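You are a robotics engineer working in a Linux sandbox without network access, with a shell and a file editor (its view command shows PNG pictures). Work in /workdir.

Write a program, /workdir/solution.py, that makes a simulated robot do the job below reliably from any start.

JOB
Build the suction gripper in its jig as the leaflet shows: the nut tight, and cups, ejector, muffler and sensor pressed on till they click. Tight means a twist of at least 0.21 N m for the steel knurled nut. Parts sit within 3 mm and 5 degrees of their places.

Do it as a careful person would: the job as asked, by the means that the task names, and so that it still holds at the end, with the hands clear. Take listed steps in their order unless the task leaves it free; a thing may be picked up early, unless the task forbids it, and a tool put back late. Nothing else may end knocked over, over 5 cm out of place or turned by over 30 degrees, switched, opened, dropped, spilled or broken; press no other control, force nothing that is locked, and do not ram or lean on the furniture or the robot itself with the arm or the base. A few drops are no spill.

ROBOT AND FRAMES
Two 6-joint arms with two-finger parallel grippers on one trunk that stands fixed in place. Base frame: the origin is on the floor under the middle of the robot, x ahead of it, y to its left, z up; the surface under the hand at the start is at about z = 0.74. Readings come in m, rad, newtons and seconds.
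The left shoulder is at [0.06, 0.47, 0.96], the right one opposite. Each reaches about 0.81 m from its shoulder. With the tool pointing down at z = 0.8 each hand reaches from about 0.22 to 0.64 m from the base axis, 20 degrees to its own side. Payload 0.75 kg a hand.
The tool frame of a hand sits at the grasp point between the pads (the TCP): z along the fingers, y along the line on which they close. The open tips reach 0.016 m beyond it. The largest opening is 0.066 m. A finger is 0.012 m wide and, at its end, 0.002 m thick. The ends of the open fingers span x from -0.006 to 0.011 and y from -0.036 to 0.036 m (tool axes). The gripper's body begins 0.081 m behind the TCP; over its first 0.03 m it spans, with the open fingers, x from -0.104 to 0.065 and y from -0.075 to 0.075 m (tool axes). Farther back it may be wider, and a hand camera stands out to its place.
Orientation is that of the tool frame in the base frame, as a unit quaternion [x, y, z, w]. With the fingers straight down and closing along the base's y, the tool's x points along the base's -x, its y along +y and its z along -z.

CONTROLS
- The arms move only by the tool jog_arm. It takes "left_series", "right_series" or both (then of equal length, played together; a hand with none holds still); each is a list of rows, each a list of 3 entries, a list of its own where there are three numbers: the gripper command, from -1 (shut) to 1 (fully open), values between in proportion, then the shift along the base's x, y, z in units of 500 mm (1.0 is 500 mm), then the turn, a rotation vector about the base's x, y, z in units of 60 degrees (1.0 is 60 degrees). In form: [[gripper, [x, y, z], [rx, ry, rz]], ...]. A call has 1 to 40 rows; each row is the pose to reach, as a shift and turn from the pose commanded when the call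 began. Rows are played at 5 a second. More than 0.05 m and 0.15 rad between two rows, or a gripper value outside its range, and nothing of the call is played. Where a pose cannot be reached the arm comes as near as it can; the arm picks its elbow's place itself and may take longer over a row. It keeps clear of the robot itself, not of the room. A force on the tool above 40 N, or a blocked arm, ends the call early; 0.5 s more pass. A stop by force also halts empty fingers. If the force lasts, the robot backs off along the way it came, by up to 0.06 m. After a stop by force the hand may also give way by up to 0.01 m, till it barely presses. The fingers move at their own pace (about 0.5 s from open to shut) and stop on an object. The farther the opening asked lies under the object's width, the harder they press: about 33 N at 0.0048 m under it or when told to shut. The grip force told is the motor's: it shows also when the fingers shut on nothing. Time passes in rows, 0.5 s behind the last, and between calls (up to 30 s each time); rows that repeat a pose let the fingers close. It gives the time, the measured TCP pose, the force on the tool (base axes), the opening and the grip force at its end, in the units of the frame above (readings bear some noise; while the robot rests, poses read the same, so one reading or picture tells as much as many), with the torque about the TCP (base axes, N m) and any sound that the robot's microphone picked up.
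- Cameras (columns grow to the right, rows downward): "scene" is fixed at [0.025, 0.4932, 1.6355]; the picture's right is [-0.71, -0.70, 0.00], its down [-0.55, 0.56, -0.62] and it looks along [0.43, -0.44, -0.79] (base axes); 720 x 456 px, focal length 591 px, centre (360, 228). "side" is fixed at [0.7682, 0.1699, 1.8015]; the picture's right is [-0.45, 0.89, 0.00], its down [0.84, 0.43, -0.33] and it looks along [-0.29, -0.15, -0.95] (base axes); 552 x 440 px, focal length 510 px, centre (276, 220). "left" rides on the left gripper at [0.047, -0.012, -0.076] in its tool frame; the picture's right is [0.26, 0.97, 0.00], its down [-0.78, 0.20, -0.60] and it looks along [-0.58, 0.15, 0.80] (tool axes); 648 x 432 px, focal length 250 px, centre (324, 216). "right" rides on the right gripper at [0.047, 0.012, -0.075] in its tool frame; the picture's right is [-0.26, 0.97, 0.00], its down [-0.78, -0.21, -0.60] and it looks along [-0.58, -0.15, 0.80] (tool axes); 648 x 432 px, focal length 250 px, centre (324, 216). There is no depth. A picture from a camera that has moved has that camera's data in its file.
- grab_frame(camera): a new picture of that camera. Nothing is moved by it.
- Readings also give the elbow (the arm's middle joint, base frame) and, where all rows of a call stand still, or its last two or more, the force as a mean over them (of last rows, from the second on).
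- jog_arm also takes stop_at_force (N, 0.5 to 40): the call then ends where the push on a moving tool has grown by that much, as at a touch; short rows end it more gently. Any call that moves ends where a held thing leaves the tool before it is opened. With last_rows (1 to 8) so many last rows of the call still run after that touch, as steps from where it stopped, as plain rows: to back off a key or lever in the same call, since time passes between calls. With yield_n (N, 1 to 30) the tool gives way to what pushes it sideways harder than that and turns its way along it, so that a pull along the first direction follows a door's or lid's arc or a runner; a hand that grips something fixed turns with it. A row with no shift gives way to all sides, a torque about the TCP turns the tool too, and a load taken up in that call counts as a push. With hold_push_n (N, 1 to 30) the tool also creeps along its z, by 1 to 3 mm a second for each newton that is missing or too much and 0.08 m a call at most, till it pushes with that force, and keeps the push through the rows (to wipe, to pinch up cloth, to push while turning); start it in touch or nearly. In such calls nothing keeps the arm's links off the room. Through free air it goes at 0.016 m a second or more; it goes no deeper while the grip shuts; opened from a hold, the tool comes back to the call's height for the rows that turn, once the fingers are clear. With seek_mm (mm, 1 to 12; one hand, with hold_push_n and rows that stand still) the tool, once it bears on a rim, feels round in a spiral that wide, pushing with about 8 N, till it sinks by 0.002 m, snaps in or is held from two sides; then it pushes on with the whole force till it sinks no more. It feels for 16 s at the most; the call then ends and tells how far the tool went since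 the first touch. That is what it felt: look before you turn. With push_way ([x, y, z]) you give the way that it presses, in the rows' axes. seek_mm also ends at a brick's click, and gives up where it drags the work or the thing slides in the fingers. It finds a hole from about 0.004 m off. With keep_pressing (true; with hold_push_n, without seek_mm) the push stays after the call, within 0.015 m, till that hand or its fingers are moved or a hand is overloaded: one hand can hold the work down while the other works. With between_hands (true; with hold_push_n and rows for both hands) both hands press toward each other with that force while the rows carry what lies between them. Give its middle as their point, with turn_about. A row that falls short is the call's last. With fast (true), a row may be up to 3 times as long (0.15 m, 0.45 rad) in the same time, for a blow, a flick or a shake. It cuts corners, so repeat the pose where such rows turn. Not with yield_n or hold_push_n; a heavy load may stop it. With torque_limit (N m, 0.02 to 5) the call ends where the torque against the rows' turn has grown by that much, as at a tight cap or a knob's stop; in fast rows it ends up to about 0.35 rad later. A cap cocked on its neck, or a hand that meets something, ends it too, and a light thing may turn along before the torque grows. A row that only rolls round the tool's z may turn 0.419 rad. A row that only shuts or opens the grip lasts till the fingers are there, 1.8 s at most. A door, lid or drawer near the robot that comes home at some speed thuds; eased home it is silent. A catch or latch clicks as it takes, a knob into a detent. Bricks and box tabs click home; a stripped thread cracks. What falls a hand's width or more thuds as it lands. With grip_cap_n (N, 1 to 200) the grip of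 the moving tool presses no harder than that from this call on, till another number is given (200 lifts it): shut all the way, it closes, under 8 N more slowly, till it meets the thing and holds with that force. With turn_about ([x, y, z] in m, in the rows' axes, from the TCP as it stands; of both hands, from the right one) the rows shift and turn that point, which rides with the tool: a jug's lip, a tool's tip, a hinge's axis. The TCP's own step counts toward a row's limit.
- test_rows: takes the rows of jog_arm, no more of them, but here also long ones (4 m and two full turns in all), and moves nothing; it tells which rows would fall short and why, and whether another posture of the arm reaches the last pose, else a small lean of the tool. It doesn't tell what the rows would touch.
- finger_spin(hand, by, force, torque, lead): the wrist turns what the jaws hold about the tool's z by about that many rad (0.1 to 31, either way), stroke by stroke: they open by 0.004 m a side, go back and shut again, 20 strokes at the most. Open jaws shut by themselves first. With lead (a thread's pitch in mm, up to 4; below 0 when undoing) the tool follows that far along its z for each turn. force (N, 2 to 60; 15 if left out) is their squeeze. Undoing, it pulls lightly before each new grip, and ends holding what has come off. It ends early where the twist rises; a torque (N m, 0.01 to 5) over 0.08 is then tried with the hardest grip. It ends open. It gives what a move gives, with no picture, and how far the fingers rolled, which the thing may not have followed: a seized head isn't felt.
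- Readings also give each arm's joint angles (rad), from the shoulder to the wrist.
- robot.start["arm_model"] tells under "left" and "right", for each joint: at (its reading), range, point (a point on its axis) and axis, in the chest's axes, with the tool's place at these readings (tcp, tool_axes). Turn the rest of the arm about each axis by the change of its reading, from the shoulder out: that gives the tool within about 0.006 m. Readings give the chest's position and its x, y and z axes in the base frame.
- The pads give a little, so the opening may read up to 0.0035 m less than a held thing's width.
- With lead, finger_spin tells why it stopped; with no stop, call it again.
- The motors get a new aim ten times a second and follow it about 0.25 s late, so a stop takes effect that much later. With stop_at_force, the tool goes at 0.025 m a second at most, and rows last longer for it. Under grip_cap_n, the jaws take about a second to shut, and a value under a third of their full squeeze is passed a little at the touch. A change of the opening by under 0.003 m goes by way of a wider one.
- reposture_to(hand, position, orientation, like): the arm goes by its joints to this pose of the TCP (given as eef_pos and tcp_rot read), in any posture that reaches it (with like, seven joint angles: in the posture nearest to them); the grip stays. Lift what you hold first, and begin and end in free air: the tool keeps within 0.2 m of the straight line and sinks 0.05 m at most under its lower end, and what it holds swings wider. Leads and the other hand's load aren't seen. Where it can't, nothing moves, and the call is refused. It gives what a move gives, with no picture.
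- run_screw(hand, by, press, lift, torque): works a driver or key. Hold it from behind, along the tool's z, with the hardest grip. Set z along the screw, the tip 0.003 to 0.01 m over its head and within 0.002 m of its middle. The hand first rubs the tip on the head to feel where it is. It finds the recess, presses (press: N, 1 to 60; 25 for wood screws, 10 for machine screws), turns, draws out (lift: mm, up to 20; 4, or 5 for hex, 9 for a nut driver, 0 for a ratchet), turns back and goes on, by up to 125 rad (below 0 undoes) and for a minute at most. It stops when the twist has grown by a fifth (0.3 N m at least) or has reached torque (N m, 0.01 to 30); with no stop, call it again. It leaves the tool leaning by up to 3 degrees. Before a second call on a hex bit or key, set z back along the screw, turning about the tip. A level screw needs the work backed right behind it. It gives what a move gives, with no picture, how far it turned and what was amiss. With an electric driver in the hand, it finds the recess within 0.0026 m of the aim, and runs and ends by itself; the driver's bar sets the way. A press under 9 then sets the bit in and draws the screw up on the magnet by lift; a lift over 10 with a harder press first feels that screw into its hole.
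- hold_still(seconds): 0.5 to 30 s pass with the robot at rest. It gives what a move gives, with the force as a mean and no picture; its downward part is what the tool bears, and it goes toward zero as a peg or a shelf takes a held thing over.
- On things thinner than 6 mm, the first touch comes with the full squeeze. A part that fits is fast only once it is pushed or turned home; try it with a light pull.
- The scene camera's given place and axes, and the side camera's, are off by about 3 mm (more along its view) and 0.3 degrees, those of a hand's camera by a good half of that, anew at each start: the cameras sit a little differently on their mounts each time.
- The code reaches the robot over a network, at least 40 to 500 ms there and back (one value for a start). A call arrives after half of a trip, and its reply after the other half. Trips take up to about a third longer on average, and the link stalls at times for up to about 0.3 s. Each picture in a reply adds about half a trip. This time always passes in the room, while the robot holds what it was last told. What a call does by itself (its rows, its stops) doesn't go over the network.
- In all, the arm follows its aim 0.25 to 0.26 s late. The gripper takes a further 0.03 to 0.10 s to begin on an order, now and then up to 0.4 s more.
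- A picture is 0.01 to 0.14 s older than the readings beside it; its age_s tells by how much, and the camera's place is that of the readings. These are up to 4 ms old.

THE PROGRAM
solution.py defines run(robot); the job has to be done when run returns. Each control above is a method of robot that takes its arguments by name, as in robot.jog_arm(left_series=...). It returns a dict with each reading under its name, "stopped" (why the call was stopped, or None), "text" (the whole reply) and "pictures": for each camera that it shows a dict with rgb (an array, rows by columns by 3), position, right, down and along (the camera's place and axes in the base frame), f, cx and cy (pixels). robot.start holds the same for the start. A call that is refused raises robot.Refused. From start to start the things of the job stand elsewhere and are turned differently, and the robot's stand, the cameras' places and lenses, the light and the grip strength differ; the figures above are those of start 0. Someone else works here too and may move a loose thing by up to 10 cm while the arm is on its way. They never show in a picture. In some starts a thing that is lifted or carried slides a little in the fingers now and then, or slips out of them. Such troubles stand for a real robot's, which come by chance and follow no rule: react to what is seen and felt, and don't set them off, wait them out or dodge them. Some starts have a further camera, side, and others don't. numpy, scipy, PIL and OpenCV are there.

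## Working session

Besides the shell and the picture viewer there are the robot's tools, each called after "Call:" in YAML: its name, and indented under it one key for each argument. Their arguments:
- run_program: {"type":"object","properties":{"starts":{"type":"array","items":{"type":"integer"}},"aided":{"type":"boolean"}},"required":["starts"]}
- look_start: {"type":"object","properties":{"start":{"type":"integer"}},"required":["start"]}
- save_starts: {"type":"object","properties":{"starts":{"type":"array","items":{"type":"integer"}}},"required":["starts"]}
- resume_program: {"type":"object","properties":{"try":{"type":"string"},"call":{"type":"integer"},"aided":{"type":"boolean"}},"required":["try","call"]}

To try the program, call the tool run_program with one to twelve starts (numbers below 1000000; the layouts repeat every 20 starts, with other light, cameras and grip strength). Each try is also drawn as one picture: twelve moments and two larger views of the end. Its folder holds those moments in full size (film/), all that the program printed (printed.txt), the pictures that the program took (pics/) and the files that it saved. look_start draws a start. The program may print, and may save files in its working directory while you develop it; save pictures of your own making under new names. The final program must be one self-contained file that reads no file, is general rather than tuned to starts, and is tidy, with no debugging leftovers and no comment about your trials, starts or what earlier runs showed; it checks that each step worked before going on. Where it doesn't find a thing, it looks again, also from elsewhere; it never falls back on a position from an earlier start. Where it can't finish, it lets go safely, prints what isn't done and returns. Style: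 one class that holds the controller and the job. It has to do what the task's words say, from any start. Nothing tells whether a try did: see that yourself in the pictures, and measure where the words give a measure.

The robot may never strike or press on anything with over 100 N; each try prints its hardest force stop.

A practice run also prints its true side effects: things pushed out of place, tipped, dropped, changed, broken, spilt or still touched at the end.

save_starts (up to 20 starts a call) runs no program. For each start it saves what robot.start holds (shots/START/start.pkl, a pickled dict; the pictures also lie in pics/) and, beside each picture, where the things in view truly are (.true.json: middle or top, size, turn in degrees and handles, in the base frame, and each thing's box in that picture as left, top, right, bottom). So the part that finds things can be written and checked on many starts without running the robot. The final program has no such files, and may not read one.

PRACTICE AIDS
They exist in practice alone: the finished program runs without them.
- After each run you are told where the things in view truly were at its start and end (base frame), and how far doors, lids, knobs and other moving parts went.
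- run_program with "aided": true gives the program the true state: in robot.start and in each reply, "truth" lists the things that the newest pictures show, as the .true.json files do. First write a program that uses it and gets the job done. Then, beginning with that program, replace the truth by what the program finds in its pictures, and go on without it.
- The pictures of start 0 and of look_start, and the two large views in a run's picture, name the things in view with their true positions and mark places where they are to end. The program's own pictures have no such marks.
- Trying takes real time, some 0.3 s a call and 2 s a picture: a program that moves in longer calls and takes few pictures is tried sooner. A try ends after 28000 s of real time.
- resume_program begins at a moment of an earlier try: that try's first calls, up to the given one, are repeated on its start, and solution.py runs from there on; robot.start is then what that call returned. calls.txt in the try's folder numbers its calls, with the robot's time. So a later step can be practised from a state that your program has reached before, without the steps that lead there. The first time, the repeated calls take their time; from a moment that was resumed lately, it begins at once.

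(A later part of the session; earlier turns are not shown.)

```bash
cd /workdir && ls . src tools runs && wc -l src/* tools/*
```

```text
.:
exp1.py
exp2.py
exp3.py
exp4.py
exp5.py
pics
runs
shots
solution.py
src
start0
tools
v

runs:
002_start5
003_start0
004_start0
005_start0
006_start0
006_start1
007_start12
008_start0
009_start0
010_start0
010_start1
010_start12
011_start0
012_start0
013_start0
014_start0
014_start12
015_start0
015_start12
016_start0
016_start12
017_start12

src:
a_head.py
b_arm.py
c_vision.py
d_shapes.py
e_search.py
f_builder.py

tools:
base.py
build.py
dev.py
devtail.py
dimfit.py
fing.py
fit_all.py
fit_jig.py
fit_lag.py
fit_tip.py
geo.py
kin.py
lag.pkl
mont.py
plot.py
start_hands.pkl
truthw.py
    88 src/a_head.py
   125 src/b_arm.py
   340 src/c_vision.py
   140 src/d_shapes.py
   146 src/e_search.py
   629 src/f_builder.py
    50 tools/base.py
     6 tools/build.py
    19 tools/dev.py
    93 tools/devtail.py
    60 tools/dimfit.py
    55 tools/fing.py
    68 tools/fit_all.py
    21 tools/fit_jig.py
    22 tools/fit_lag.py
    56 tools/fit_tip.py
    14 tools/geo.py
    20 tools/kin.py
   232 tools/lag.pkl
    10 tools/mont.py
    16 tools/plot.py
    16 tools/start_hands.pkl
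    13 tools/truthw.py
  2239 total
```

```bash
cd /workdir && cat src/a_head.py src/b_arm.py src/c_vision.py
```

```text
"""Builds the suction gripper in its jig, in the order of the leaflet.

The arms are soft and their readings are off by degrees, so every grasp and every insertion is steered by the
hand's own camera: models of the jig and the parts are fitted to the edges in its pictures.
"""
from types import SimpleNamespace

import cv2
import numpy as np
from scipy.spatial import ConvexHull
from scipy.spatial.transform import Rotation

MM = 1e-3
DEG = np.pi / 180
UP = np.array([0.0, 0.0, 1.0])


# ---------------------------------------------------------------- poses (4 x 4 matrices)

def rot_x(a):
    return np.array([[1, 0, 0], [0, np.cos(a), -np.sin(a)], [0, np.sin(a), np.cos(a)]])


def rot_y(a):
    return np.array([[np.cos(a), 0, np.sin(a)], [0, 1, 0], [-np.sin(a), 0, np.cos(a)]])


def rot_z(a):
    return np.array([[np.cos(a), -np.sin(a), 0], [np.sin(a), np.cos(a), 0], [0, 0, 1]])


def pose(position=(0, 0, 0), axes=None):
    T = np.eye(4)
    T[:3, 3] = position
    if axes is not None:
        T[:3, :3] = axes
    return T


def upright(position, yaw=0.0):
    return pose(position, rot_z(yaw))


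def inverse(T):
    return pose(-T[:3, :3].T @ T[:3, 3], T[:3, :3].T)


def moved(T, points):
    return np.asarray(points) @ T[:3, :3].T + T[:3, 3]


def shifted(T, shift):
    return pose(T[:3, 3] + shift, T[:3, :3])


def rotation_vector(R):
    return Rotation.from_matrix(R).as_rotvec()


def twist_pose(twist):
    return pose(twist[:3], Rotation.from_rotvec(twist[3:]).as_matrix())


def twist_between(A, B):
    """Shift and turn from pose A to pose B, in A's axes."""
    D = inverse(A) @ B
    return np.r_[D[:3, 3], rotation_vector(D[:3, :3])]


def yaw_of(T):
    return np.arctan2(T[1, 0] - T[0, 1], T[0, 0] + T[1, 1])


def lean_of(T):
    return np.arccos(np.clip(T[2, 2], -1, 1))


def wrapped(angle, period=2 * np.pi):
    return (angle + period / 2) % period - period / 2


def unit(v):
    return v / (np.linalg.norm(v, axis=-1, keepdims=True) + 1e-12)


def spread(shift_mm, turn_deg):
    """Covariance of a pose from its standard deviations: one number or three for each."""
    return np.diag(np.r_[np.ones(3) * shift_mm * MM, np.ones(3) * turn_deg * DEG] ** 2)


# ---------------------------------------------------------------- an arm, in the base's axes from its shoulder

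UPPER_ARM, FOREARM, HAND = np.array([0.05955, 0.0, 0.3]), 0.3, 0.1998
JOINT_RANGE = np.array([[-3.0, -1.8, 0.05, -3.0, -1.8, -3.0], [3.0, 1.2, 3.0, 3.0, 2.15, 3.0]])
STIFFNESS = np.array([43.0, 265.0, 227.0, 78.0, 37.0, 10.4])
JOINT_SIGNS = {"left": np.array([-1, 1, 1, -1, 1, -1]), "right": np.ones(6)}
SHOULDERS = {"left": np.array([0.06, 0.47, 0.0]), "right": np.array([0.06, -0.47, 0.0])}
GRIP_POINT = np.array([4.0, 0.0, 11.0]) * MM


def read_pose(reply, side):
    return pose(reply[f"{side}_eef_pos"], Rotation.from_quat(reply[f"{side}_tcp_rot"]).as_matrix())


def told_pose(picture):
    """A camera's pose as it goes by the readings."""
    axes = np.array([picture["right"], picture["down"], picture["along"]]).T
    return pose(picture["position"], Rotation.from_matrix(axes).as_matrix())


def arm_pose(q):
    upper = rot_z(q[0]) @ rot_y(q[1])
    fore = upper @ rot_y(q[2] - np.pi / 2)
    axes = fore @ rot_x(q[3]) @ rot_y(q[4]) @ rot_x(q[5]) @ rot_y(np.pi / 2)
    return pose(upper @ UPPER_ARM + FOREARM * fore[:, 0] + HAND * axes[:, 2], axes)


def wrist_place(T):
    return T[:3, 3] - HAND * T[:3, 2]


def arm_joints(T, roll=0.0):
    """The joint angles for a tool pose; of the wrist's two postures the one nearer to the given forearm roll."""
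    wrist, upper = wrist_place(T), np.linalg.norm(UPPER_ARM)
    crook = np.arctan2(UPPER_ARM[0], UPPER_ARM[2])
    bend = np.arccos(np.clip((wrist @ wrist - upper ** 2 - FOREARM ** 2) / (2 * upper * FOREARM), -1, 1))
    waist = np.arctan2(wrist[1], wrist[0])
    shoulder = (np.arctan2(np.hypot(wrist[0], wrist[1]), wrist[2]) - crook
                - np.arctan2(FOREARM * np.sin(bend), upper + FOREARM * np.cos(bend)))
    M = (rot_z(waist) @ rot_y(shoulder + bend + crook - np.pi / 2)).T @ T[:3, :3] @ rot_y(-np.pi / 2)
    q = np.array([waist, shoulder, bend + crook, np.arctan2(M[1, 0], -M[2, 0]), np.arccos(np.clip(M[0, 0], -1, 1)),
                  np.arctan2(M[0, 1], M[0, 2])])
    if abs(wrapped(q[3] - roll)) > np.pi / 2:
        q[3:] = wrapped(q[3] + np.pi), -q[4], wrapped(q[5] + np.pi)
    return q


def slopes_of(function, x):
    """How a pose shifts and turns (in its own axes) with each of the numbers that it depends on."""
    T = function(x)
    return np.array([twist_between(T, function(x + 1e-5 * step)) for step in np.eye(len(x))]).T / 1e-5


def weight_levers(q):
    """How far the weight that the shoulder, the elbow and the wrist's pitch bear stands out from them (m)."""
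    elbow = (rot_y(q[1]) @ UPPER_ARM)[0]
    wrist = FOREARM * np.sin(q[1] + q[2])
    hand = rot_y(q[1] + q[2] - np.pi / 2) @ rot_x(q[3]) @ rot_y(q[4])
    return np.array([0, 0.9 * elbow + 0.55 * wrist + 0.025 * hand[0, 0], 0.55 * wrist + 0.025 * hand[0, 0], 0,
                     0.1 * (hand[0, 0] * hand[1, 1] - hand[1, 0] * hand[0, 1]), 0])


def hand_pose(point, heading, tilt):
    """The hand with its grip on a point, the jaws closing level, the fingers leaning toward the heading."""
    axes = rot_z(heading) @ rot_y(np.pi - tilt)
    return pose(point - axes @ GRIP_POINT, axes)


def camera_mount(side):
    mirror = 1 if side == "left" else -1
    axes = rot_z(-mirror * 14.87 * DEG) @ rot_y(-36.63 * DEG) @ rot_z(np.pi / 2)
    return pose(np.array([47.0, -12.5 * mirror, -75.0]) * MM, axes)


# What the readings leave out: the joints' zeros and their bending under weight, the stand's place against the jig,
# and two twists of the hand, one that stays and one that comes and goes with the posture.
ERROR_SPREAD = np.r_[0.014, 0.014, 0.02, 0.035, 0.03, 0.04, 0.02, 0.04, 0.1, 0.015, 0.015, 0.002, 2.5 * DEG,
                     [1 * MM] * 3, [0.2 * DEG] * 3, [1 * MM] * 3, [0.25 * DEG] * 3]
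PASSING = slice(19, 25)
WORK_MIDDLE = np.array([0.53, 0.0, 0.0])


def stand_of(arm, errors):
    return upright(WORK_MIDDLE + errors[9:12], errors[12]) @ pose(arm.shoulder - WORK_MIDDLE)


def joint_errors(q, errors):
    return errors[:6] + weight_levers(q) * np.r_[0, errors[6:8], 0, errors[8], 0]


def true_pose(arm, q, errors=None):
    errors = arm.errors if errors is None else errors
    return stand_of(arm, errors) @ arm_pose(q + joint_errors(q, errors)) @ twist_pose(errors[13:19] + errors[PASSING])


def from_shoulder(arm, T):
    twist = twist_pose(arm.errors[13:19] + arm.errors[PASSING])
    return inverse(stand_of(arm, arm.errors)) @ T @ inverse(twist)


def joints_for(arm, T, roll=0.0):
    """The readings at which the hand truly has this pose."""
    q = arm_joints(from_shoulder(arm, T), roll)
    return q - joint_errors(q - joint_errors(q, arm.errors), arm.errors)


def stretch_of(arm, q):
    return np.linalg.norm(wrist_place(arm_pose(q)))


def sag_of(q):
    """How far the resting joints lie beyond their aim when friction holds none of their load."""
    return weight_levers(q) * np.array([0, 0.074, 0.038, 0, 0.09, 0])


def drag_of(sag):
    """How far the aim must lead a joint to keep it moving against its friction."""
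    return np.array([2.6, 8.5 + 430 * sag[1], 6.5, 2.5, 4, 3]) * 1e-3


def backed_off(T, distance):
    """The hand drawn back midway between straight up and along its fingers, which keeps the grip point in view."""
    return shifted(T, distance * unit(UP - T[:3, 2]))


# ---------------------------------------------------------------- convex solids, given in mm

COLOURS = {
    "mat": (62, 90, 90), "plate": (100, 100, 106), "black": (26, 26, 32), "tray": (56, 54, 58),
    "orange": (160, 76, 38), "red": (140, 40, 45), "blue": (50, 95, 150), "yellow": (165, 140, 50),
    "white": (200, 200, 195), "alloy": (118, 118, 118), "steel": (110, 110, 110), "hole": (40, 40, 40),
    "room": (120, 130, 130), "finger": (40, 40, 45),
}
STUFF = {name: k for k, name in enumerate(COLOURS)}
RGB = np.array(list(COLOURS.values()), float)
VIVID = np.isin(list(COLOURS), ["orange", "red", "blue", "yellow"])
FICKLE = np.isin(list(COLOURS), ["steel", "hole", "room"])


def solid(corners, stuff, points=(), steps=(), lathe=None):
    """A convex solid with samples of its sharp edges; a turned one also has an outline that moves with the view."""
    corners = np.asarray(corners, float) * MM
    planes = np.unique(ConvexHull(corners).equations.round(7), axis=0)
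    middle = (corners.min(0) + corners.max(0)) / 2
    return SimpleNamespace(planes=planes, corners=corners, middle=middle, stuff=STUFF[stuff], lathe=lathe,
                           radius=np.linalg.norm(corners - middle, axis=1).max(),
                           points=np.reshape(points, (-1, 3)) * MM, steps=np.reshape(steps, (-1, 3)) * MM)


def block(x, y, z, stuff, foot=True):
    """A box between the given limits. A thin one is a mark; it and one without a foot show only their top."""
    ring = [(x[0], y[0]), (x[1], y[0]), (x[1], y[1]), (x[0], y[1])]
    low, high = ([np.array([*c, level], float) for c in ring] for level in z)
    lines = [(high[k], high[k - 1]) for k in range(4)]
    if foot and z[1] - z[0] > 1:
        lines += [(low[k], low[k - 1]) for k in range(4)] + list(zip(low, high))
    points, steps = [], []
    for a, b in lines:
        count = int(np.ceil(np.linalg.norm(b - a) ** 0.75 - 1e-6))
        points += [a + (b - a) * (k + 0.5) / count for k in range(count)]
        steps += [(b - a) / count] * count
    return solid(low + high, stuff, points, steps)


def turned(profile, stuff, at=(0, 0), rims=True):
    """Solids turned about z from a profile of (height, radius) pairs."""
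    solids = []
    for (z0, r0), (z1, r1) in zip(profile, profile[1:]):
        if z1 <= z0:
            continue
        angles = np.arange(24) * np.pi / 12
        corners = [(at[0] + r * np.cos(a), at[1] + r * np.sin(a), z) for z, r in ((z0, r0), (z1, r1)) for a in angles]
        points, steps = [], []
        for z, r in ([(z0, r0), (z1, r1)] if z1 - z0 > 0.5 else [(z1, r1)]) if rims else []:
            count = 8 * int(np.ceil(r ** 0.6 + 0.3))
            for a in (np.arange(count) + 0.5) * 2 * np.pi / count:
                points.append((at[0] + r * np.cos(a), at[1] + r * np.sin(a), z))
                steps.append(np.array([-np.sin(a), np.cos(a), 0]) * 2 * np.pi * r / count)
        lathe = np.array([*at, z0, r0, z1, r1]) * MM if z1 - z0 > 0.9 else None
        solids.append(solid(corners, stuff, points, steps, lathe))
    return solids


def disc(radius, z, stuff, at=(0, 0)):
    """A round mark or the mouth of a hole, on a face at height z."""
    return turned([(z - 0.1, radius), (z + 0.1, radius)], stuff, at)


def outline(lathe, eye):
    """Samples of the two lines along which a cone's side turns away from the eye."""
    x, y, z0, r0, z1, r1 = lathe
    across = np.hypot(eye[0] - x, eye[1] - y) + 1e-9
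    ratio = (r0 + (r1 - r0) * (eye[2] - z0) / (z1 - z0)) / across
    if abs(ratio) >= 1:
        return np.zeros((0, 3)), np.zeros((0, 3))
    count = int(np.ceil((z1 - z0) / (1.2 * MM) - 1e-6))
    points, steps = [], []
    for angle in np.arctan2(eye[1] - y, eye[0] - x) + np.arccos(ratio) * np.array([1, -1]):
        a = np.array([x + r0 * np.cos(angle), y + r0 * np.sin(angle), z0])
        b = np.array([x + r1 * np.cos(angle), y + r1 * np.sin(angle), z1])
        points.append(a + (b - a) * ((np.arange(count) + 0.5) / count)[:, None])
        steps.append(np.tile((b - a) / count, (count, 1)))
    return np.vstack(points), np.vstack(steps)


# ---------------------------------------------------------------- bodies and views

def body(shape, T, cov=None, parent=None, name=""):
    """Solids at a pose T in their parent's axes (or the room's), which is uncertain by cov in their own."""
    return SimpleNamespace(shape=shape, T=T, cov=cov, parent=parent, name=name)


def placed(thing):
    return thing.T if thing.parent is None else placed(thing.parent) @ thing.T


def rides_on(thing, other):
    return thing is not None and (thing is other or rides_on(thing.parent, other))


def make_view(picture, camera):
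    image = picture["rgb"].astype(np.float32)
    return SimpleNamespace(image=image, camera=camera, f=picture["f"], likeness=None,
                           centre=np.array([picture["cx"], picture["cy"]]) - 0.5,
                           light=cv2.GaussianBlur(image.mean(2), (0, 0), 3.0) + 0.25 * float(image.mean()))


def project(view, points):
    local = moved(inverse(placed(view.camera)), points)
    depth = np.maximum(local[..., 2:], 1e-4)
    return view.centre + view.f * local[..., :2] / depth, depth[..., 0]


def sight_lines(view, pixels):
    local = np.c_[(np.reshape(pixels, (-1, 2)) - view.centre) / view.f, np.ones(np.size(pixels) // 2)]
    return unit(local) @ placed(view.camera)[:3, :3].T


def on_level(view, pixels, z):
    eye, lines = placed(view.camera)[:3, 3], sight_lines(view, pixels)
    return eye + lines * ((z - eye[2]) / np.minimum(lines[:, 2], -1e-3))[:, None]


def inside(view, pixels, margin=4):
    height, width = view.image.shape[:2]
    return np.all((pixels > margin) & (pixels < [width - 1 - margin, height - 1 - margin]), axis=-1)


def sample(image, pixels):
    grid = pixels.astype(np.float32)
    grid = grid if grid.ndim == 3 else grid[:, None]
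    values = cv2.remap(image, grid, None, cv2.INTER_LINEAR, borderMode=cv2.BORDER_REPLICATE)
    return values if pixels.ndim == 3 else values[:, 0]


def cast(eye, lines, bodies):
    """Distance, stuff and surface normal of what each sight line meets first."""
    depth, normal = np.full(len(lines), np.inf), np.tile(UP, (len(lines), 1))
    near_mat = (lines[:, 2] < 0) & (np.hypot(lines[:, 0], lines[:, 1]) * (eye[2] - 0.74) < -0.22 * lines[:, 2])
    stuff = np.where(near_mat | (lines[:, 2] < -0.5), STUFF["mat"], STUFF["room"])
    for thing in bodies:
        T = placed(thing)
        origin, local = moved(inverse(T), eye), lines @ T[:3, :3]
        for part in thing.shape:
            offset = part.middle - origin
            near = np.flatnonzero(offset @ offset - (local @ offset) ** 2 < part.radius ** 2)
            if len(near) == 0:
                continue
            slope = local[near] @ part.planes[:, :3].T
            reach = -(part.planes[:, :3] @ origin + part.planes[:, 3]) / np.where(slope == 0, 1e-12, slope)
            entries = np.where(slope < 0, reach, -np.inf)
            entry = entries.max(1)
            hit = (entry > 0) & (entry < np.where(slope >= 0, reach, np.inf).min(1)) & (entry < depth[near])
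            depth[near[hit]], stuff[near[hit]] = entry[hit], part.stuff
            normal[near[hit]] = part.planes[entries[hit].argmax(1), :3] @ T[:3, :3].T
    return depth, stuff, normal


def edge_pixels(view, edges):
    """Where the edge samples lie in the room and in the picture, their normals there, and their lengths."""
    points, ends = np.empty((2, len(edges.points), 3))
    for k, thing in enumerate(edges.bodies):
        own, T = edges.owner == k, placed(thing)
        points[own], ends[own] = moved(T, edges.points[own]), moved(T, edges.points[own] + 0.1 * edges.steps[own])
    pixels = project(view, points)[0]
    along = (project(view, ends)[0] - pixels) * 10
    return points, pixels, unit(along)[:, ::-1] * [1, -1], np.linalg.norm(along, axis=1)


def keep_edges(edges, chosen):
    for key, value in vars(edges).items():
        if isinstance(value, np.ndarray):
            setattr(edges, key, value[chosen])


def visible_edges(view, bodies, others):
    """The edges of the bodies that should show, each with the change of colour to expect across it."""
    eye = placed(view.camera)[:3, 3]
    found = []
    for k, thing in enumerate(bodies):
        local_eye = moved(inverse(placed(thing)), eye)
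        for part in thing.shape:
            found.append((part.points, part.steps, k))
            if part.lathe is not None:
                found.append((*outline(part.lathe, local_eye), k))
    edges = SimpleNamespace(bodies=bodies, points=np.vstack([f[0] for f in found]),
                            steps=np.vstack([f[1] for f in found]),
                            owner=np.concatenate([np.full(len(f[0]), f[2]) for f in found]))
    points, pixels, _, _ = edge_pixels(view, edges)
    keep_edges(edges, inside(view, pixels) & (project(view, points)[1] > 0.02))
    scene = list(bodies) + [b for b in others if not any(b is own for own in bodies)]
    points = edge_pixels(view, edges)[0]
    keep_edges(edges, cast(eye, unit(points - eye), scene)[0] > np.linalg.norm(points - eye, axis=1) - 0.8 * MM)
    points, pixels, normals, lengths = edge_pixels(view, edges)
    sides = [cast(eye, sight_lines(view, pixels + side * normals), scene) for side in (-0.9, 0.9, -2.5, 2.5)]
    (depth_a, a, normal_a), (depth_b, b, normal_b) = sides[:2]
    crease = (np.sum(normal_a * normal_b, 1) < 0.6) | (np.abs(np.minimum(depth_a, 9) - np.minimum(depth_b, 9)) > 0.012)
    change = RGB[b] - RGB[a]
    vivid = VIVID[a] | VIVID[b]
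    change -= change.mean(1, keepdims=True) * np.where(vivid | (np.abs(change.mean(1)) < 42), 0.92, 0.0)[:, None]
    grey_pair = ~vivid & (np.ptp(change, axis=1) < 10) & (np.abs(change.mean(1)) < 10)
    darkest = (a == STUFF["black"]) | (b == STUFF["black"])
    change[darkest & ~vivid] = np.where(a == STUFF["black"], 1.0, -1.0)[darkest & ~vivid, None]
    edges.signed = (a != b) & (vivid | darkest | ~(FICKLE[a] | FICKLE[b] | grey_pair))
    edges.filter = np.where(edges.signed[:, None], unit(change), 3 ** -0.5)
    crowded = (sides[2][1] != a) | (sides[3][1] != b)
    edges.weight = np.minimum(lengths / 3, 1) * np.where(a == b, 0.3, 1) * np.where(crowded, 0.4, 1)
    edges.outer = a != b
    distance = np.linalg.norm(points - eye, axis=1)
    by_finger = np.any([(side[1] == STUFF["finger"]) & ((side[0] < distance) | ~vivid) for side in sides], axis=0)
    keep_edges(edges, ((a != b) | (crease & (a != STUFF["black"]))) & ~by_finger)
    return edges


def contrast(edges, slopes, light):
    """How strongly the colour slopes (samples x places x rgb) look like the expected edges."""
    along = np.einsum("npc,nc->np", slopes, edges.filter)
    return np.where(edges.signed[:, None], along, np.linalg.norm(slopes, axis=2)) / light


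def pixel_jacobian(view, edges, points, free):
    """How the samples move in the picture (samples x 2 x 6 per free body) as the free bodies shift and turn."""
    C = placed(view.camera)
    local = moved(inverse(C), points)
    lens = np.zeros((len(points), 2, 3))
    lens[:, 0, 0] = lens[:, 1, 1] = 1
    lens[:, :, 2] = -local[:, :2] / local[:, 2:]
    lens = (lens * (view.f / local[:, 2])[:, None, None]) @ C[:3, :3].T
    blocks = []
    for thing in free:
        T = placed(thing)
        sign = np.array([rides_on(b, thing) for b in edges.bodies], float)[edges.owner] - rides_on(view.camera, thing)
        shift = lens @ T[:3, :3] * sign[:, None, None]
        blocks += [shift, np.cross(moved(inverse(T), points)[:, None], shift)]
    return np.concatenate(blocks, axis=2)


def nearest_edges(view, edges, pixels, normals, doubt):
    """For each sample the offset (pixels, along its normal) and strength of the likeliest edge in the picture."""
    span = int(np.clip(np.ceil(2.5 * doubt.max()), 3, 14))
    offsets = np.arange(-span - 1, span + 1.1, 0.5)
    places = pixels[:, None] + offsets[:, None] * normals[:, None]
    sideways = normals[:, None, ::-1] * [1, -1]
    profile = sum(sample(view.image, places + k * sideways) for k in (-1, 0, 1)) / 3
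    strength = contrast(edges, (profile[:, 3:] - profile[:, :-3]) / 1.5, sample(view.light, pixels)[:, None])
    strength = (strength[:, 1:] + strength[:, :-1]) / 2
    before, here, after, offsets = strength[:, :-2], strength[:, 1:-1], strength[:, 2:], offsets[3:-3]
    merit = np.where((here >= before) & (here > after) & (here > 0), np.abs(here) ** 0.7, 0)
    merit = merit * np.exp(-0.5 * (offsets / doubt[:, None]) ** 2)
    rows, best = np.arange(len(pixels)), merit.argmax(1)
    before, here, after = before[rows, best], here[rows, best], after[rows, best]
    fine = np.clip(0.25 * (before - after) / np.minimum(before - 2 * here + after, -1e-9), -0.25, 0.25)
    return offsets[best] + fine, np.where(merit[rows, best] > 0, here, 0)


def prior_information(free):
    information = np.zeros((6 * len(free),) * 2)
    for k, thing in enumerate(free):
        information[6 * k:6 * k + 6, 6 * k:6 * k + 6] = np.linalg.inv(thing.cov + 1e-13 * np.eye(6))
    return information


def refine(sightings, free, priors, doubts):
    """Pulls the free bodies to where their edges lie on those of the pictures; gives the joint covariance."""
    prior = prior_information(free)
    for doubt in doubts:
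        hessian = prior.copy()
        pull = prior @ np.concatenate([twist_between(b.T, T) for b, T in zip(free, priors)])
        for view, edges in sightings:
            if len(edges.points) == 0:
                continue
            points, pixels, normals, _ = edge_pixels(view, edges)
            offset, strength = nearest_edges(view, edges, pixels, normals, np.full(len(pixels), doubt + 0.6))
            clear = strength ** 2 / (strength ** 2 + 0.035 ** 2) * inside(view, pixels, 2)
            weight = edges.weight * clear / (1 + (offset / doubt) ** 2) / max(1.2, doubt) ** 2
            J = np.einsum("nk,nkj->nj", normals, pixel_jacobian(view, edges, points, free))
            hessian += J.T @ (J * weight[:, None])
            pull += J.T @ (weight * offset)
            edges.offset, edges.match = offset, clear * np.exp(-0.5 * (offset / 0.9) ** 2)
        step = np.linalg.solve(hessian, pull)
        for k, thing in enumerate(free):
            thing.T = thing.T @ twist_pose(step[6 * k:6 * k + 6])
    return np.linalg.inv(hessian)


def coarse_guesses(view, edges, free, count):
    """The best few steps of the free bodies, from a grid over the ways in which their edges may be displaced."""
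    few = SimpleNamespace(**vars(edges))
    share = np.cumsum(edges.weight * np.where(edges.signed, 1, 0.5))
    keep_edges(few, np.searchsorted(share, (np.arange(220) + 0.5) / 220 * share[-1]))
    points, pixels, normals, _ = edge_pixels(view, few)
    root = np.linalg.cholesky(np.linalg.inv(prior_information(free)))
    J = pixel_jacobian(view, few, points, free) @ root
    _, sizes, ways = np.linalg.svd(np.einsum("nk,nkj->nj", normals, J) / np.sqrt(len(pixels)), full_matrices=False)
    pitch = 1.0
    while np.prod(2 * np.floor(2.8 * sizes[:4] / pitch) + 1) > 6000:
        pitch *= 1.15
    halves = np.floor(2.8 * sizes[:4] / pitch)
    axes = [np.arange(-n, n + 1) * pitch / max(size, 1e-9) for n, size in zip(halves, sizes)]
    grid = np.stack(np.meshgrid(*axes, indexing="ij"), -1).reshape(-1, 4)
    grid = grid[np.linalg.norm(grid, axis=1) < 3.3]
    blur = round(max(0.8, 0.6 * pitch), 1)
    smooth = cv2.GaussianBlur(view.image, (0, 0), blur)
    places = pixels[:, None] + np.einsum("nkj,gj->ngk", J @ ways[:4].T, grid)
    slopes = sum(sample(cv2.Sobel(smooth, cv2.CV_32F, 1 - k, k, scale=0.125), places) * normals[:, k, None, None]
                 for k in (0, 1))
    strength = contrast(few, slopes, sample(view.light, places)) * np.hypot(blur, 1) * inside(view, places, 1)
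    merit = np.tanh(np.maximum(strength, -0.02) / 0.12).mean(0) - 0.004 * np.sum(grid ** 2, 1)
    guesses = []
    while len(guesses) < count and merit.max() > -1:
        best = grid[merit.argmax()]
        guesses.append(root @ ways[:4].T @ best)
        merit[np.linalg.norm((grid - best) * sizes[:4], axis=1) < max(2.5, 1.8 * pitch)] = -1
    return guesses, pitch


def support(edges, thing=None):
    """The share of a body's expected outline that the picture bears out, and how much of it there is."""
    weight = edges.weight * np.where(edges.outer, 1, 0.3)
    if thing is not None:
        weight = weight * np.array([b is thing for b in edges.bodies])[edges.owner]
    total = weight.sum()
    return (float(weight @ edges.match / total) if total > 0 else 0.0), float(total)


def align(view, bodies, free, others, count=4):
    """Searches the free bodies' uncertainty for the poses at which the picture shows these bodies best."""
    priors = [b.T for b in free]
    edges = visible_edges(view, bodies, others)
    if edges.weight.sum() < 4:
        return 0.0
    guesses, pitch = coarse_guesses(view, edges, free, count)
    information, results = prior_information(free), []
    for guess in guesses:
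        for k, thing in enumerate(free):
            thing.T = priors[k] @ twist_pose(guess[6 * k:6 * k + 6])
        refine([(view, edges)], free, priors, np.geomspace(max(1.2, pitch), 0.7, 7))
        step = np.concatenate([twist_between(T, b.T) for b, T in zip(free, priors)])
        results.append((support(edges)[0] - 0.004 * step @ information @ step, [b.T for b in free]))
    merit, poses = max(results, key=lambda result: result[0])
    for thing, T in zip(free, poses):
        thing.T = T
    return merit
```

```bash
cd /workdir && cat src/d_shapes.py src/e_search.py
```

```text
# ---------------------------------------------------------------- the things, in mm from the middle of their foot

TABLE = 0.74
STEM_PLACES = [(31, -90), (-31, -90), (48, 90), (-48, 90)]
TRAY_COLUMNS = (-82.5, -27.5, 27.5, 82.5)


def mark(x, y, z, stuff):
    return block(x, y, (z - 0.1, z + 0.1), stuff)


def slab(x, y, height, stuff):
    """A plate whose sides lie in shadow."""
    return [block((-x, x), (-y, y), (height - 0.5, height), stuff),
            block((0.3 - x, x - 0.3), (0.3 - y, y - 0.3), (0, height - 0.5), "hole", foot=False)]


def jig_shape():
    shape = slab(76, 122, 8, "plate") + [mark((-68, -56), (-35.2, 35.2), 8, "white")]
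    for at in STEM_PLACES:
        shape += turned([(8, 12.7), (29.2, 12.7)], "black", at)
    for side in (1, -1):
        for inner, z in ((15.6, (8, 14.3)), (17.1, (14.3, 15.8))):
            wall = sorted((side * inner, side * 23.25))
            shape += [block(wall, (-20, 20), z, "black"), block((-20, 20), wall, z, "black")]
        for y in (113, -113):
            shape += turned([(8, 4.1), (10.5, 4.1)], "steel", (side * 66.9, y))
    return shape


def tray_shape():
    rings = [turned([(8, 11.75), (14.1, 11.75)], "hole", (60, y))[0] for y in TRAY_COLUMNS]
    return slab(90, 114.5, 8, "tray") + rings


def frame_shape():
    shape = [block((-22, 22), (-76, 76), (0, 8), "orange"), block((-61, 61), (76, 104), (0, 8), "orange"),
             block((-44, 44), (-104, -76), (0, 8), "orange")] + disc(5.4, 8, "hole")
    for at in STEM_PLACES:
        shape += disc(4.5, 8, "hole", at)
    for y, stuff in ((52, "black"), (-52, "yellow")):
        shape.append(mark((-18, 18), (y - 11, y + 11), 8, stuff))
        for x, radius in ((-10, 3.6), (11, 2.6)):
            shape += turned([(8, radius), (13.8, radius), (15, radius - 1.2)], "steel", (x, y))
    return shape


def ejector_shape():
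    return ([block((-19, 19), (-12, 12), (0, 25), "black"), mark((-15.2, -6.6), (-8.5, 8.5), 25, "white"),
             block((-31, -19), (-5, 5), (11, 21), "finger", foot=False)])


def sensor_shape():
    return ([block((-17.5, 17.5), (-12.6, 12.6), (0, 23), "yellow"), mark((0, 12.3), (-9.7, 9.7), 23, "black")]
            + disc(2.5, 23.3, "hole", (-9.6, 5.9)) + disc(2.5, 23.3, "hole", (-9.6, -5.9)))


SHAPES = {
    "jig": jig_shape(),
    "tray": tray_shape(),
    "frame": frame_shape(),
    "ejector": ejector_shape(),
    "sensor": sensor_shape(),
    "holder": [block((-20, 20), (-20, 20), (0, 14), "black")],
    "flange": (turned([(8, 28), (18, 28), (18, 20), (32, 20)], "alloy")
               + turned([(32, 4.6), (52.5, 4.6), (54, 3.6)], "steel")),
    "stem": turned([(0, 8), (21, 8), (21, 3.9), (58.7, 3.9), (62, 2.4)], "steel"),
    "nut": turned([(0, 15.7), (15, 15.7)], "steel") + disc(5.4, 15, "hole"),
    "muffler": turned([(0, 7.8), (5, 7.8)], "black") + turned([(5, 7.8), (29.5, 7.8), (31, 6.3)], "white"),
    "sleeve": turned([(0, 8.9), (20, 8.9)], "red") + disc(4.3, 20, "hole"),
    "cup": turned([(0, 8.4), (13, 8.4), (15.9, 14), (18, 10), (23.9, 15), (26.4, 10), (31, 16), (32, 16)], "blue"),
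}
BOSS = [block((-14.6, 14.6), (-14.6, 14.6), (0, 8), "alloy")]


# ---------------------------------------------------------------- the hand, in mm in the tool's axes

FINGER = ([(-1.1, 0, 16), (8.5, 0, 16.2), (-1.1, 2.5, 15.7), (8.6, 2.5, 15.7), (-14, 3.4, -20), (16, 17.5, -20),
           (-29, 8, -63), (27, 8, -65), (-29, 20, -59), (25, 28, -54)],
          [(28.3, 8.5, -49), (28, 26, -47.6), (32.2, 8, -54), (28, 28, -54), (31.4, 8.3, -65), (28, 26, -60),
           (25, 8.4, -73), (13, 26, -72), (-22, 9, -76), (-22, 30, -76), (20.5, 7.6, -43), (18, 26, -46)])
FINGER_LINES = np.array([[(8.58, 2.52, 15.73), (15.92, 17.48, -20)], [(-1.07, -0.15, 15.94), (-13.98, 3.4, -20)],
                         [(8.36, -0.02, 16.19), (-1.07, -0.15, 15.94)]])


def fingers(opening):
    return [solid((np.array(part) + [0, opening / MM / 2, 0]) * [1, side, 1], "finger")
            for part in FINGER for side in (1, -1)]


def hand_body(side):
    """The rail, the wrist and the two camera mounts."""
    rail = [(x * w, y * reach, z) for w, reach in ((36, 25), (24, 75)) for x in (1, -1) for y in (1, -1)
            for z in (-79, -111)]
    eye = [(x, y * (1 if side == "right" else -1), z) for y in (0, 26)
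           for x, z in ((65.5, -81), (51, -70.5), (36, -85), (55, -96))]
    return [solid(rail, "finger"), solid(eye, "finger"), block((-104, -30), (-24, 24), (-135, -82), "finger"),
            block((-38, 38), (-38, 38), (-225, -111), "finger")]


def finger_edges(view, hand, opening):
    """Samples of the fingertips' straight edges, with their normals pointing off the finger."""
    sides = np.repeat([1, -1], 54)[:, None] * [0, 1, 0] + [1, 0, 1]
    shares = [(np.arange(count) + 0.7) / (count + 0.4) for count in (24, 24, 6)]
    points = np.vstack([a + (b - a) * share[:, None] for (a, b), share in zip(FINGER_LINES, shares)] * 2)
    steps = np.vstack([np.tile(b - a, (len(share), 1)) for (a, b), share in zip(FINGER_LINES, shares)] * 2)
    edges = SimpleNamespace(bodies=[hand], points=(points * MM + [0, opening / 2, 0]) * sides,
                            steps=steps * sides * MM / 24, owner=np.zeros(108, int), weight=np.ones(108),
                            filter=np.tile(unit(np.array([0.3, 1, 1])), (108, 1)), signed=np.ones(108, bool),
                            outer=np.ones(108, bool))
    _, pixels, normals, _ = edge_pixels(view, edges)
    cores = project(view, moved(placed(hand), np.array([3 * MM, opening / 2 + 5 * MM, -8 * MM]) * sides))[0]
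    edges.steps *= np.sign(np.sum((pixels - cores) * normals, axis=1))[:, None]
    return edges


def skin(shape):
    """Points all over the edges and tops of some solids."""
    points = []
    for part in shape:
        low, high = part.corners.min(0), part.corners.max(0)
        spans = [np.linspace(a, b, int((b - a) / (10 * MM)) + 2) for a, b in zip(low[:2], high[:2])]
        top = np.stack(np.meshgrid(*spans, [high[2]]), -1).reshape(-1, 3)
        points += [part.corners, top[depth_in(part, top) > -1e-5]]
    return np.vstack(points)


def depth_in(part, points):
    return -(points @ part.planes[:, :3].T + part.planes[:, 3]).max(1)


def gap_to(shape, T, cloud):
    """How far some solids at a pose stay from the table and from a cloud of points, up to 4 cm."""
    local, gap = moved(inverse(T), cloud), 0.04
    for part in shape:
        near = local[np.sum((local - part.middle) ** 2, axis=1) < (part.radius + gap) ** 2]
        gap = min(gap, moved(T, part.corners)[:, 2].min() - TABLE, -depth_in(part, near).max(initial=-1))
    return gap


# ---------------------------------------------------------------- finding things by their colours

# Logarithms of green over red, of blue over green and of the brightness over the mat's: means, then deviations.
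TONES = {
    "mat": (0.22, 0, 0, 0.055, 0.04, 0.3), "plate": (0.01, 0.025, 0, 0.045, 0.04, 0.35),
    "black": (0.05, 0.14, -0.83, 0.06, 0.07, 0.22), "tray": (0.035, 0.11, -0.6, 0.06, 0.055, 0.18),
    "orange": (-0.58, -0.5, -0.15, 0.13, 0.13, 0.35), "red": (-0.78, 0.09, -0.4, 0.17, 0.08, 0.35),
    "blue": (0.48, 0.33, 0, 0.12, 0.07, 0.35), "yellow": (-0.15, -0.68, 0.2, 0.07, 0.19, 0.35),
    "white": (-0.01, -0.02, 0.55, 0.045, 0.04, 0.25), "alloy": (0, 0, 0.2, 0.05, 0.04, 0.35),
    "steel": (0.01, -0.01, 0.05, 0.06, 0.055, 0.45), "hole": (0, 0.08, -0.6, 0.3, 0.15, 0.4),
    "room": (0, 0, 0, 9, 9, 9), "finger": (0.04, 0.1, -0.6, 0.15, 0.15, 0.5),
}


def likeness(view):
    """For each stuff and pixel, from 0 to 1, how well the pixel's colour suits that stuff."""
    if view.likeness is None:
        logs = np.log(cv2.GaussianBlur(view.image, (0, 0), 0.7) + 6)
        tones = np.dstack([logs[..., 1] - logs[..., 0], logs[..., 2] - logs[..., 1], logs.mean(2)])
        on_mat = (np.abs(tones[..., 0] - 0.22) < 0.11) & (np.abs(tones[..., 1]) < 0.07)
        tones[..., 2] -= np.median(tones[..., 2][on_mat] if on_mat.sum() > 2000 else tones[..., 2])
        table = np.array([TONES[name] for name in COLOURS], np.float32)
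        view.likeness = np.array([1 / (1 + (np.sum(((tones - t[:3]) / t[3:]) ** 2, 2) / 7) ** 2) for t in table])
    return view.likeness


def cloud_of(bodies):
    return np.vstack([moved(placed(b), part.corners) for b in bodies for part in b.shape])


def rendering(view, bodies, side=36):
    """A square grid of pixels over the bodies, with what each would show if nothing else were there."""
    eye = placed(view.camera)[:3, 3]
    corners = project(view, cloud_of(bodies))[0].clip(-400, 1100)
    low, high = corners.min(0), corners.max(0)
    rim = 0.14 * (high - low).min() + 2
    pixels = np.stack(np.meshgrid(*np.linspace(low - rim, high + rim, side).T), -1).reshape(-1, 2)
    lines = sight_lines(view, pixels)
    depth, stuff, _ = cast(eye, lines, bodies)
    return pixels, lines, depth, stuff


def resemblance(view, bodies, others):
    """How well the colours suit the bodies where these should show, and what share of them should."""
    pixels, lines, depth, stuff = rendering(view, bodies)
    others = [b for b in others if not any(b is own for own in bodies)]
    shown = (depth < cast(placed(view.camera)[:3, 3], lines, others)[0] + 0.3 * MM) & inside(view, pixels, 1)
    shown &= np.isfinite(depth)
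    if not shown.any():
        return 0.0, 0.0
    columns, rows = pixels[shown].round().astype(int).T
    weight = np.bincount(stuff[shown])[stuff[shown]] ** -0.3
    suits = likeness(view)[stuff[shown], rows, columns]
    return float(weight @ suits / weight.sum()), float(shown.sum() / np.isfinite(depth).sum())


def template(view, bodies):
    """Points on the bodies with their stuff, and points just outside their outline."""
    side = 28
    _, lines, depth, stuff = rendering(view, bodies, side)
    hit = np.isfinite(depth)
    if hit.sum() < 8:
        return None
    mask = hit.reshape(side, side).astype(np.uint8)
    around = np.flatnonzero(cv2.dilate(mask, np.ones((5, 5))) > cv2.dilate(mask, np.ones((3, 3))))
    share = np.cumsum(np.bincount(stuff[hit])[stuff[hit]] ** -0.5)
    chosen = np.flatnonzero(hit)[np.searchsorted(share, (np.arange(60) + 0.5) / 60 * share[-1])]
    around = around[np.linspace(0, len(around) - 1, 24).astype(int)]
    eye = placed(view.camera)[:3, 3]
    points = eye + lines[chosen] * depth[chosen, None]
    beside = eye + lines[around] * ((points[:, 2].mean() - eye[2]) / lines[around, 2])[:, None]
    return np.vstack([points, beside]), stuff[chosen], np.bincount(stuff[hit]).argmax()


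def covered(view, bodies):
    """The pixels that the bodies take up."""
    mask = np.zeros(view.image.shape[:2], np.uint8)
    for thing in bodies:
        for part in thing.shape:
            pixels, depth = project(view, moved(placed(thing), part.corners))
            if depth.max() > 0.01:
                cv2.fillConvexPoly(mask, cv2.convexHull(pixels.clip(-9000, 9000).astype(np.int32)), 1)
    return mask > 0


def likely_poses(view, bodies, rests, period, area, hidden, count=3):
    """The poses of the first body, from a grid over the area and all turns of each rest, that suit the colours best."""
    maps = np.pad(np.where(hidden, np.float32(0.4), likeness(view)), ((0, 0), (1, 1), (1, 1)), constant_values=0.4)
    leader, before = bodies[0], bodies[0].T
    radius = np.ptp(cloud_of(bodies), axis=0)[:2].max() / 2
    pitch = np.clip(0.2 * radius, 3 * MM, 9 * MM)
    grid = np.stack(np.meshgrid(np.arange(*area[0], pitch), np.arange(*area[1], pitch), [0]), -1).reshape(-1, 3)
    grid = grid[inside(view, project(view, grid + TABLE * UP)[0], 10)]
    tiles = np.unique(np.floor(grid / 0.16), axis=0, return_inverse=True)[1].ravel()
    found = []
    for places in (grid[tiles == k] for k in np.unique(tiles)):
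        middle = places.mean(0)
        for rest in rests:
            turn = period if lean_of(rest) < 0.5 else 2 * np.pi
            for yaw in np.linspace(0, turn, max(1, int(turn * radius / pitch / 1.7)), endpoint=False):
                leader.T = upright(middle, yaw) @ rest
                sampled = template(view, bodies)
                if sampled is None:
                    continue
                points, stuff, main = sampled
                pixels = project(view, points[None] + (places - middle)[:, None])[0] + 1.5
                columns, rows = (pixels[..., k].clip(0, maps.shape[2 - k] - 1).astype(int) for k in (0, 1))
                within = maps[stuff, rows[:, :len(stuff)], columns[:, :len(stuff)]].mean(1)
                merit = within * (1 - 0.7 * maps[main, rows[:, len(stuff):], columns[:, len(stuff):]].mean(1))
                for _ in range(count):
                    best = merit.argmax()
                    found.append((merit[best], shifted(leader.T, places[best] - middle)))
                    merit[np.linalg.norm(places - places[best], axis=1) < radius] = 0
    leader.T = before
    poses = []
    for merit, T in sorted(found, key=lambda entry: -entry[0]):
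        steps = [twist_between(T, other) for other in poses]
        if merit > 0.3 and all(np.linalg.norm(s[:3]) + radius * np.linalg.norm(s[3:]) > 0.8 * radius for s in steps):
            poses.append(T)
            if len(poses) == count:
                break
    return poses


def resting_spread(T, shift_mm, turn_deg):
    """Covariance, in its own axes, of a thing that may slide and turn on a level face."""
    axes = np.kron(np.eye(2), T[:3, :3])
    return axes.T @ spread([shift_mm, shift_mm, 0.15], [0.15, 0.15, turn_deg]) @ axes


def boss_merits(view, flange, others, yaws):
    """How well a picture of the flange from below bears out each of some turns of its square boss."""
    copy = body(flange.shape, placed(flange), spread(3, [1, 1, 0.1]))
    align(view, [copy], [copy], others)
    centred, copy.cov, merits = copy.T, spread(1, [1, 1, 0.1]), []
    for yaw in yaws:
        copy.T = centred
        edges = visible_edges(view, [copy, body(BOSS, upright((0, 0, 0), yaw), parent=copy)], others)
        keep_edges(edges, (edges.owner == 0) | (edges.points[:, 2] < 7.9 * MM))
        own = edges.owner == 1
        edges.weight = np.where(own, np.minimum(edge_pixels(view, edges)[3] / 3, 1), edges.weight / 2)
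        refine([(view, edges)], [copy], [centred], (2, 1.5, 1, 0.7, 0.7))
        merits.append(edges.weight[own] @ edges.match[own] / edges.weight[own].sum() if own.any() else 0.0)
    return np.array(merits)
```

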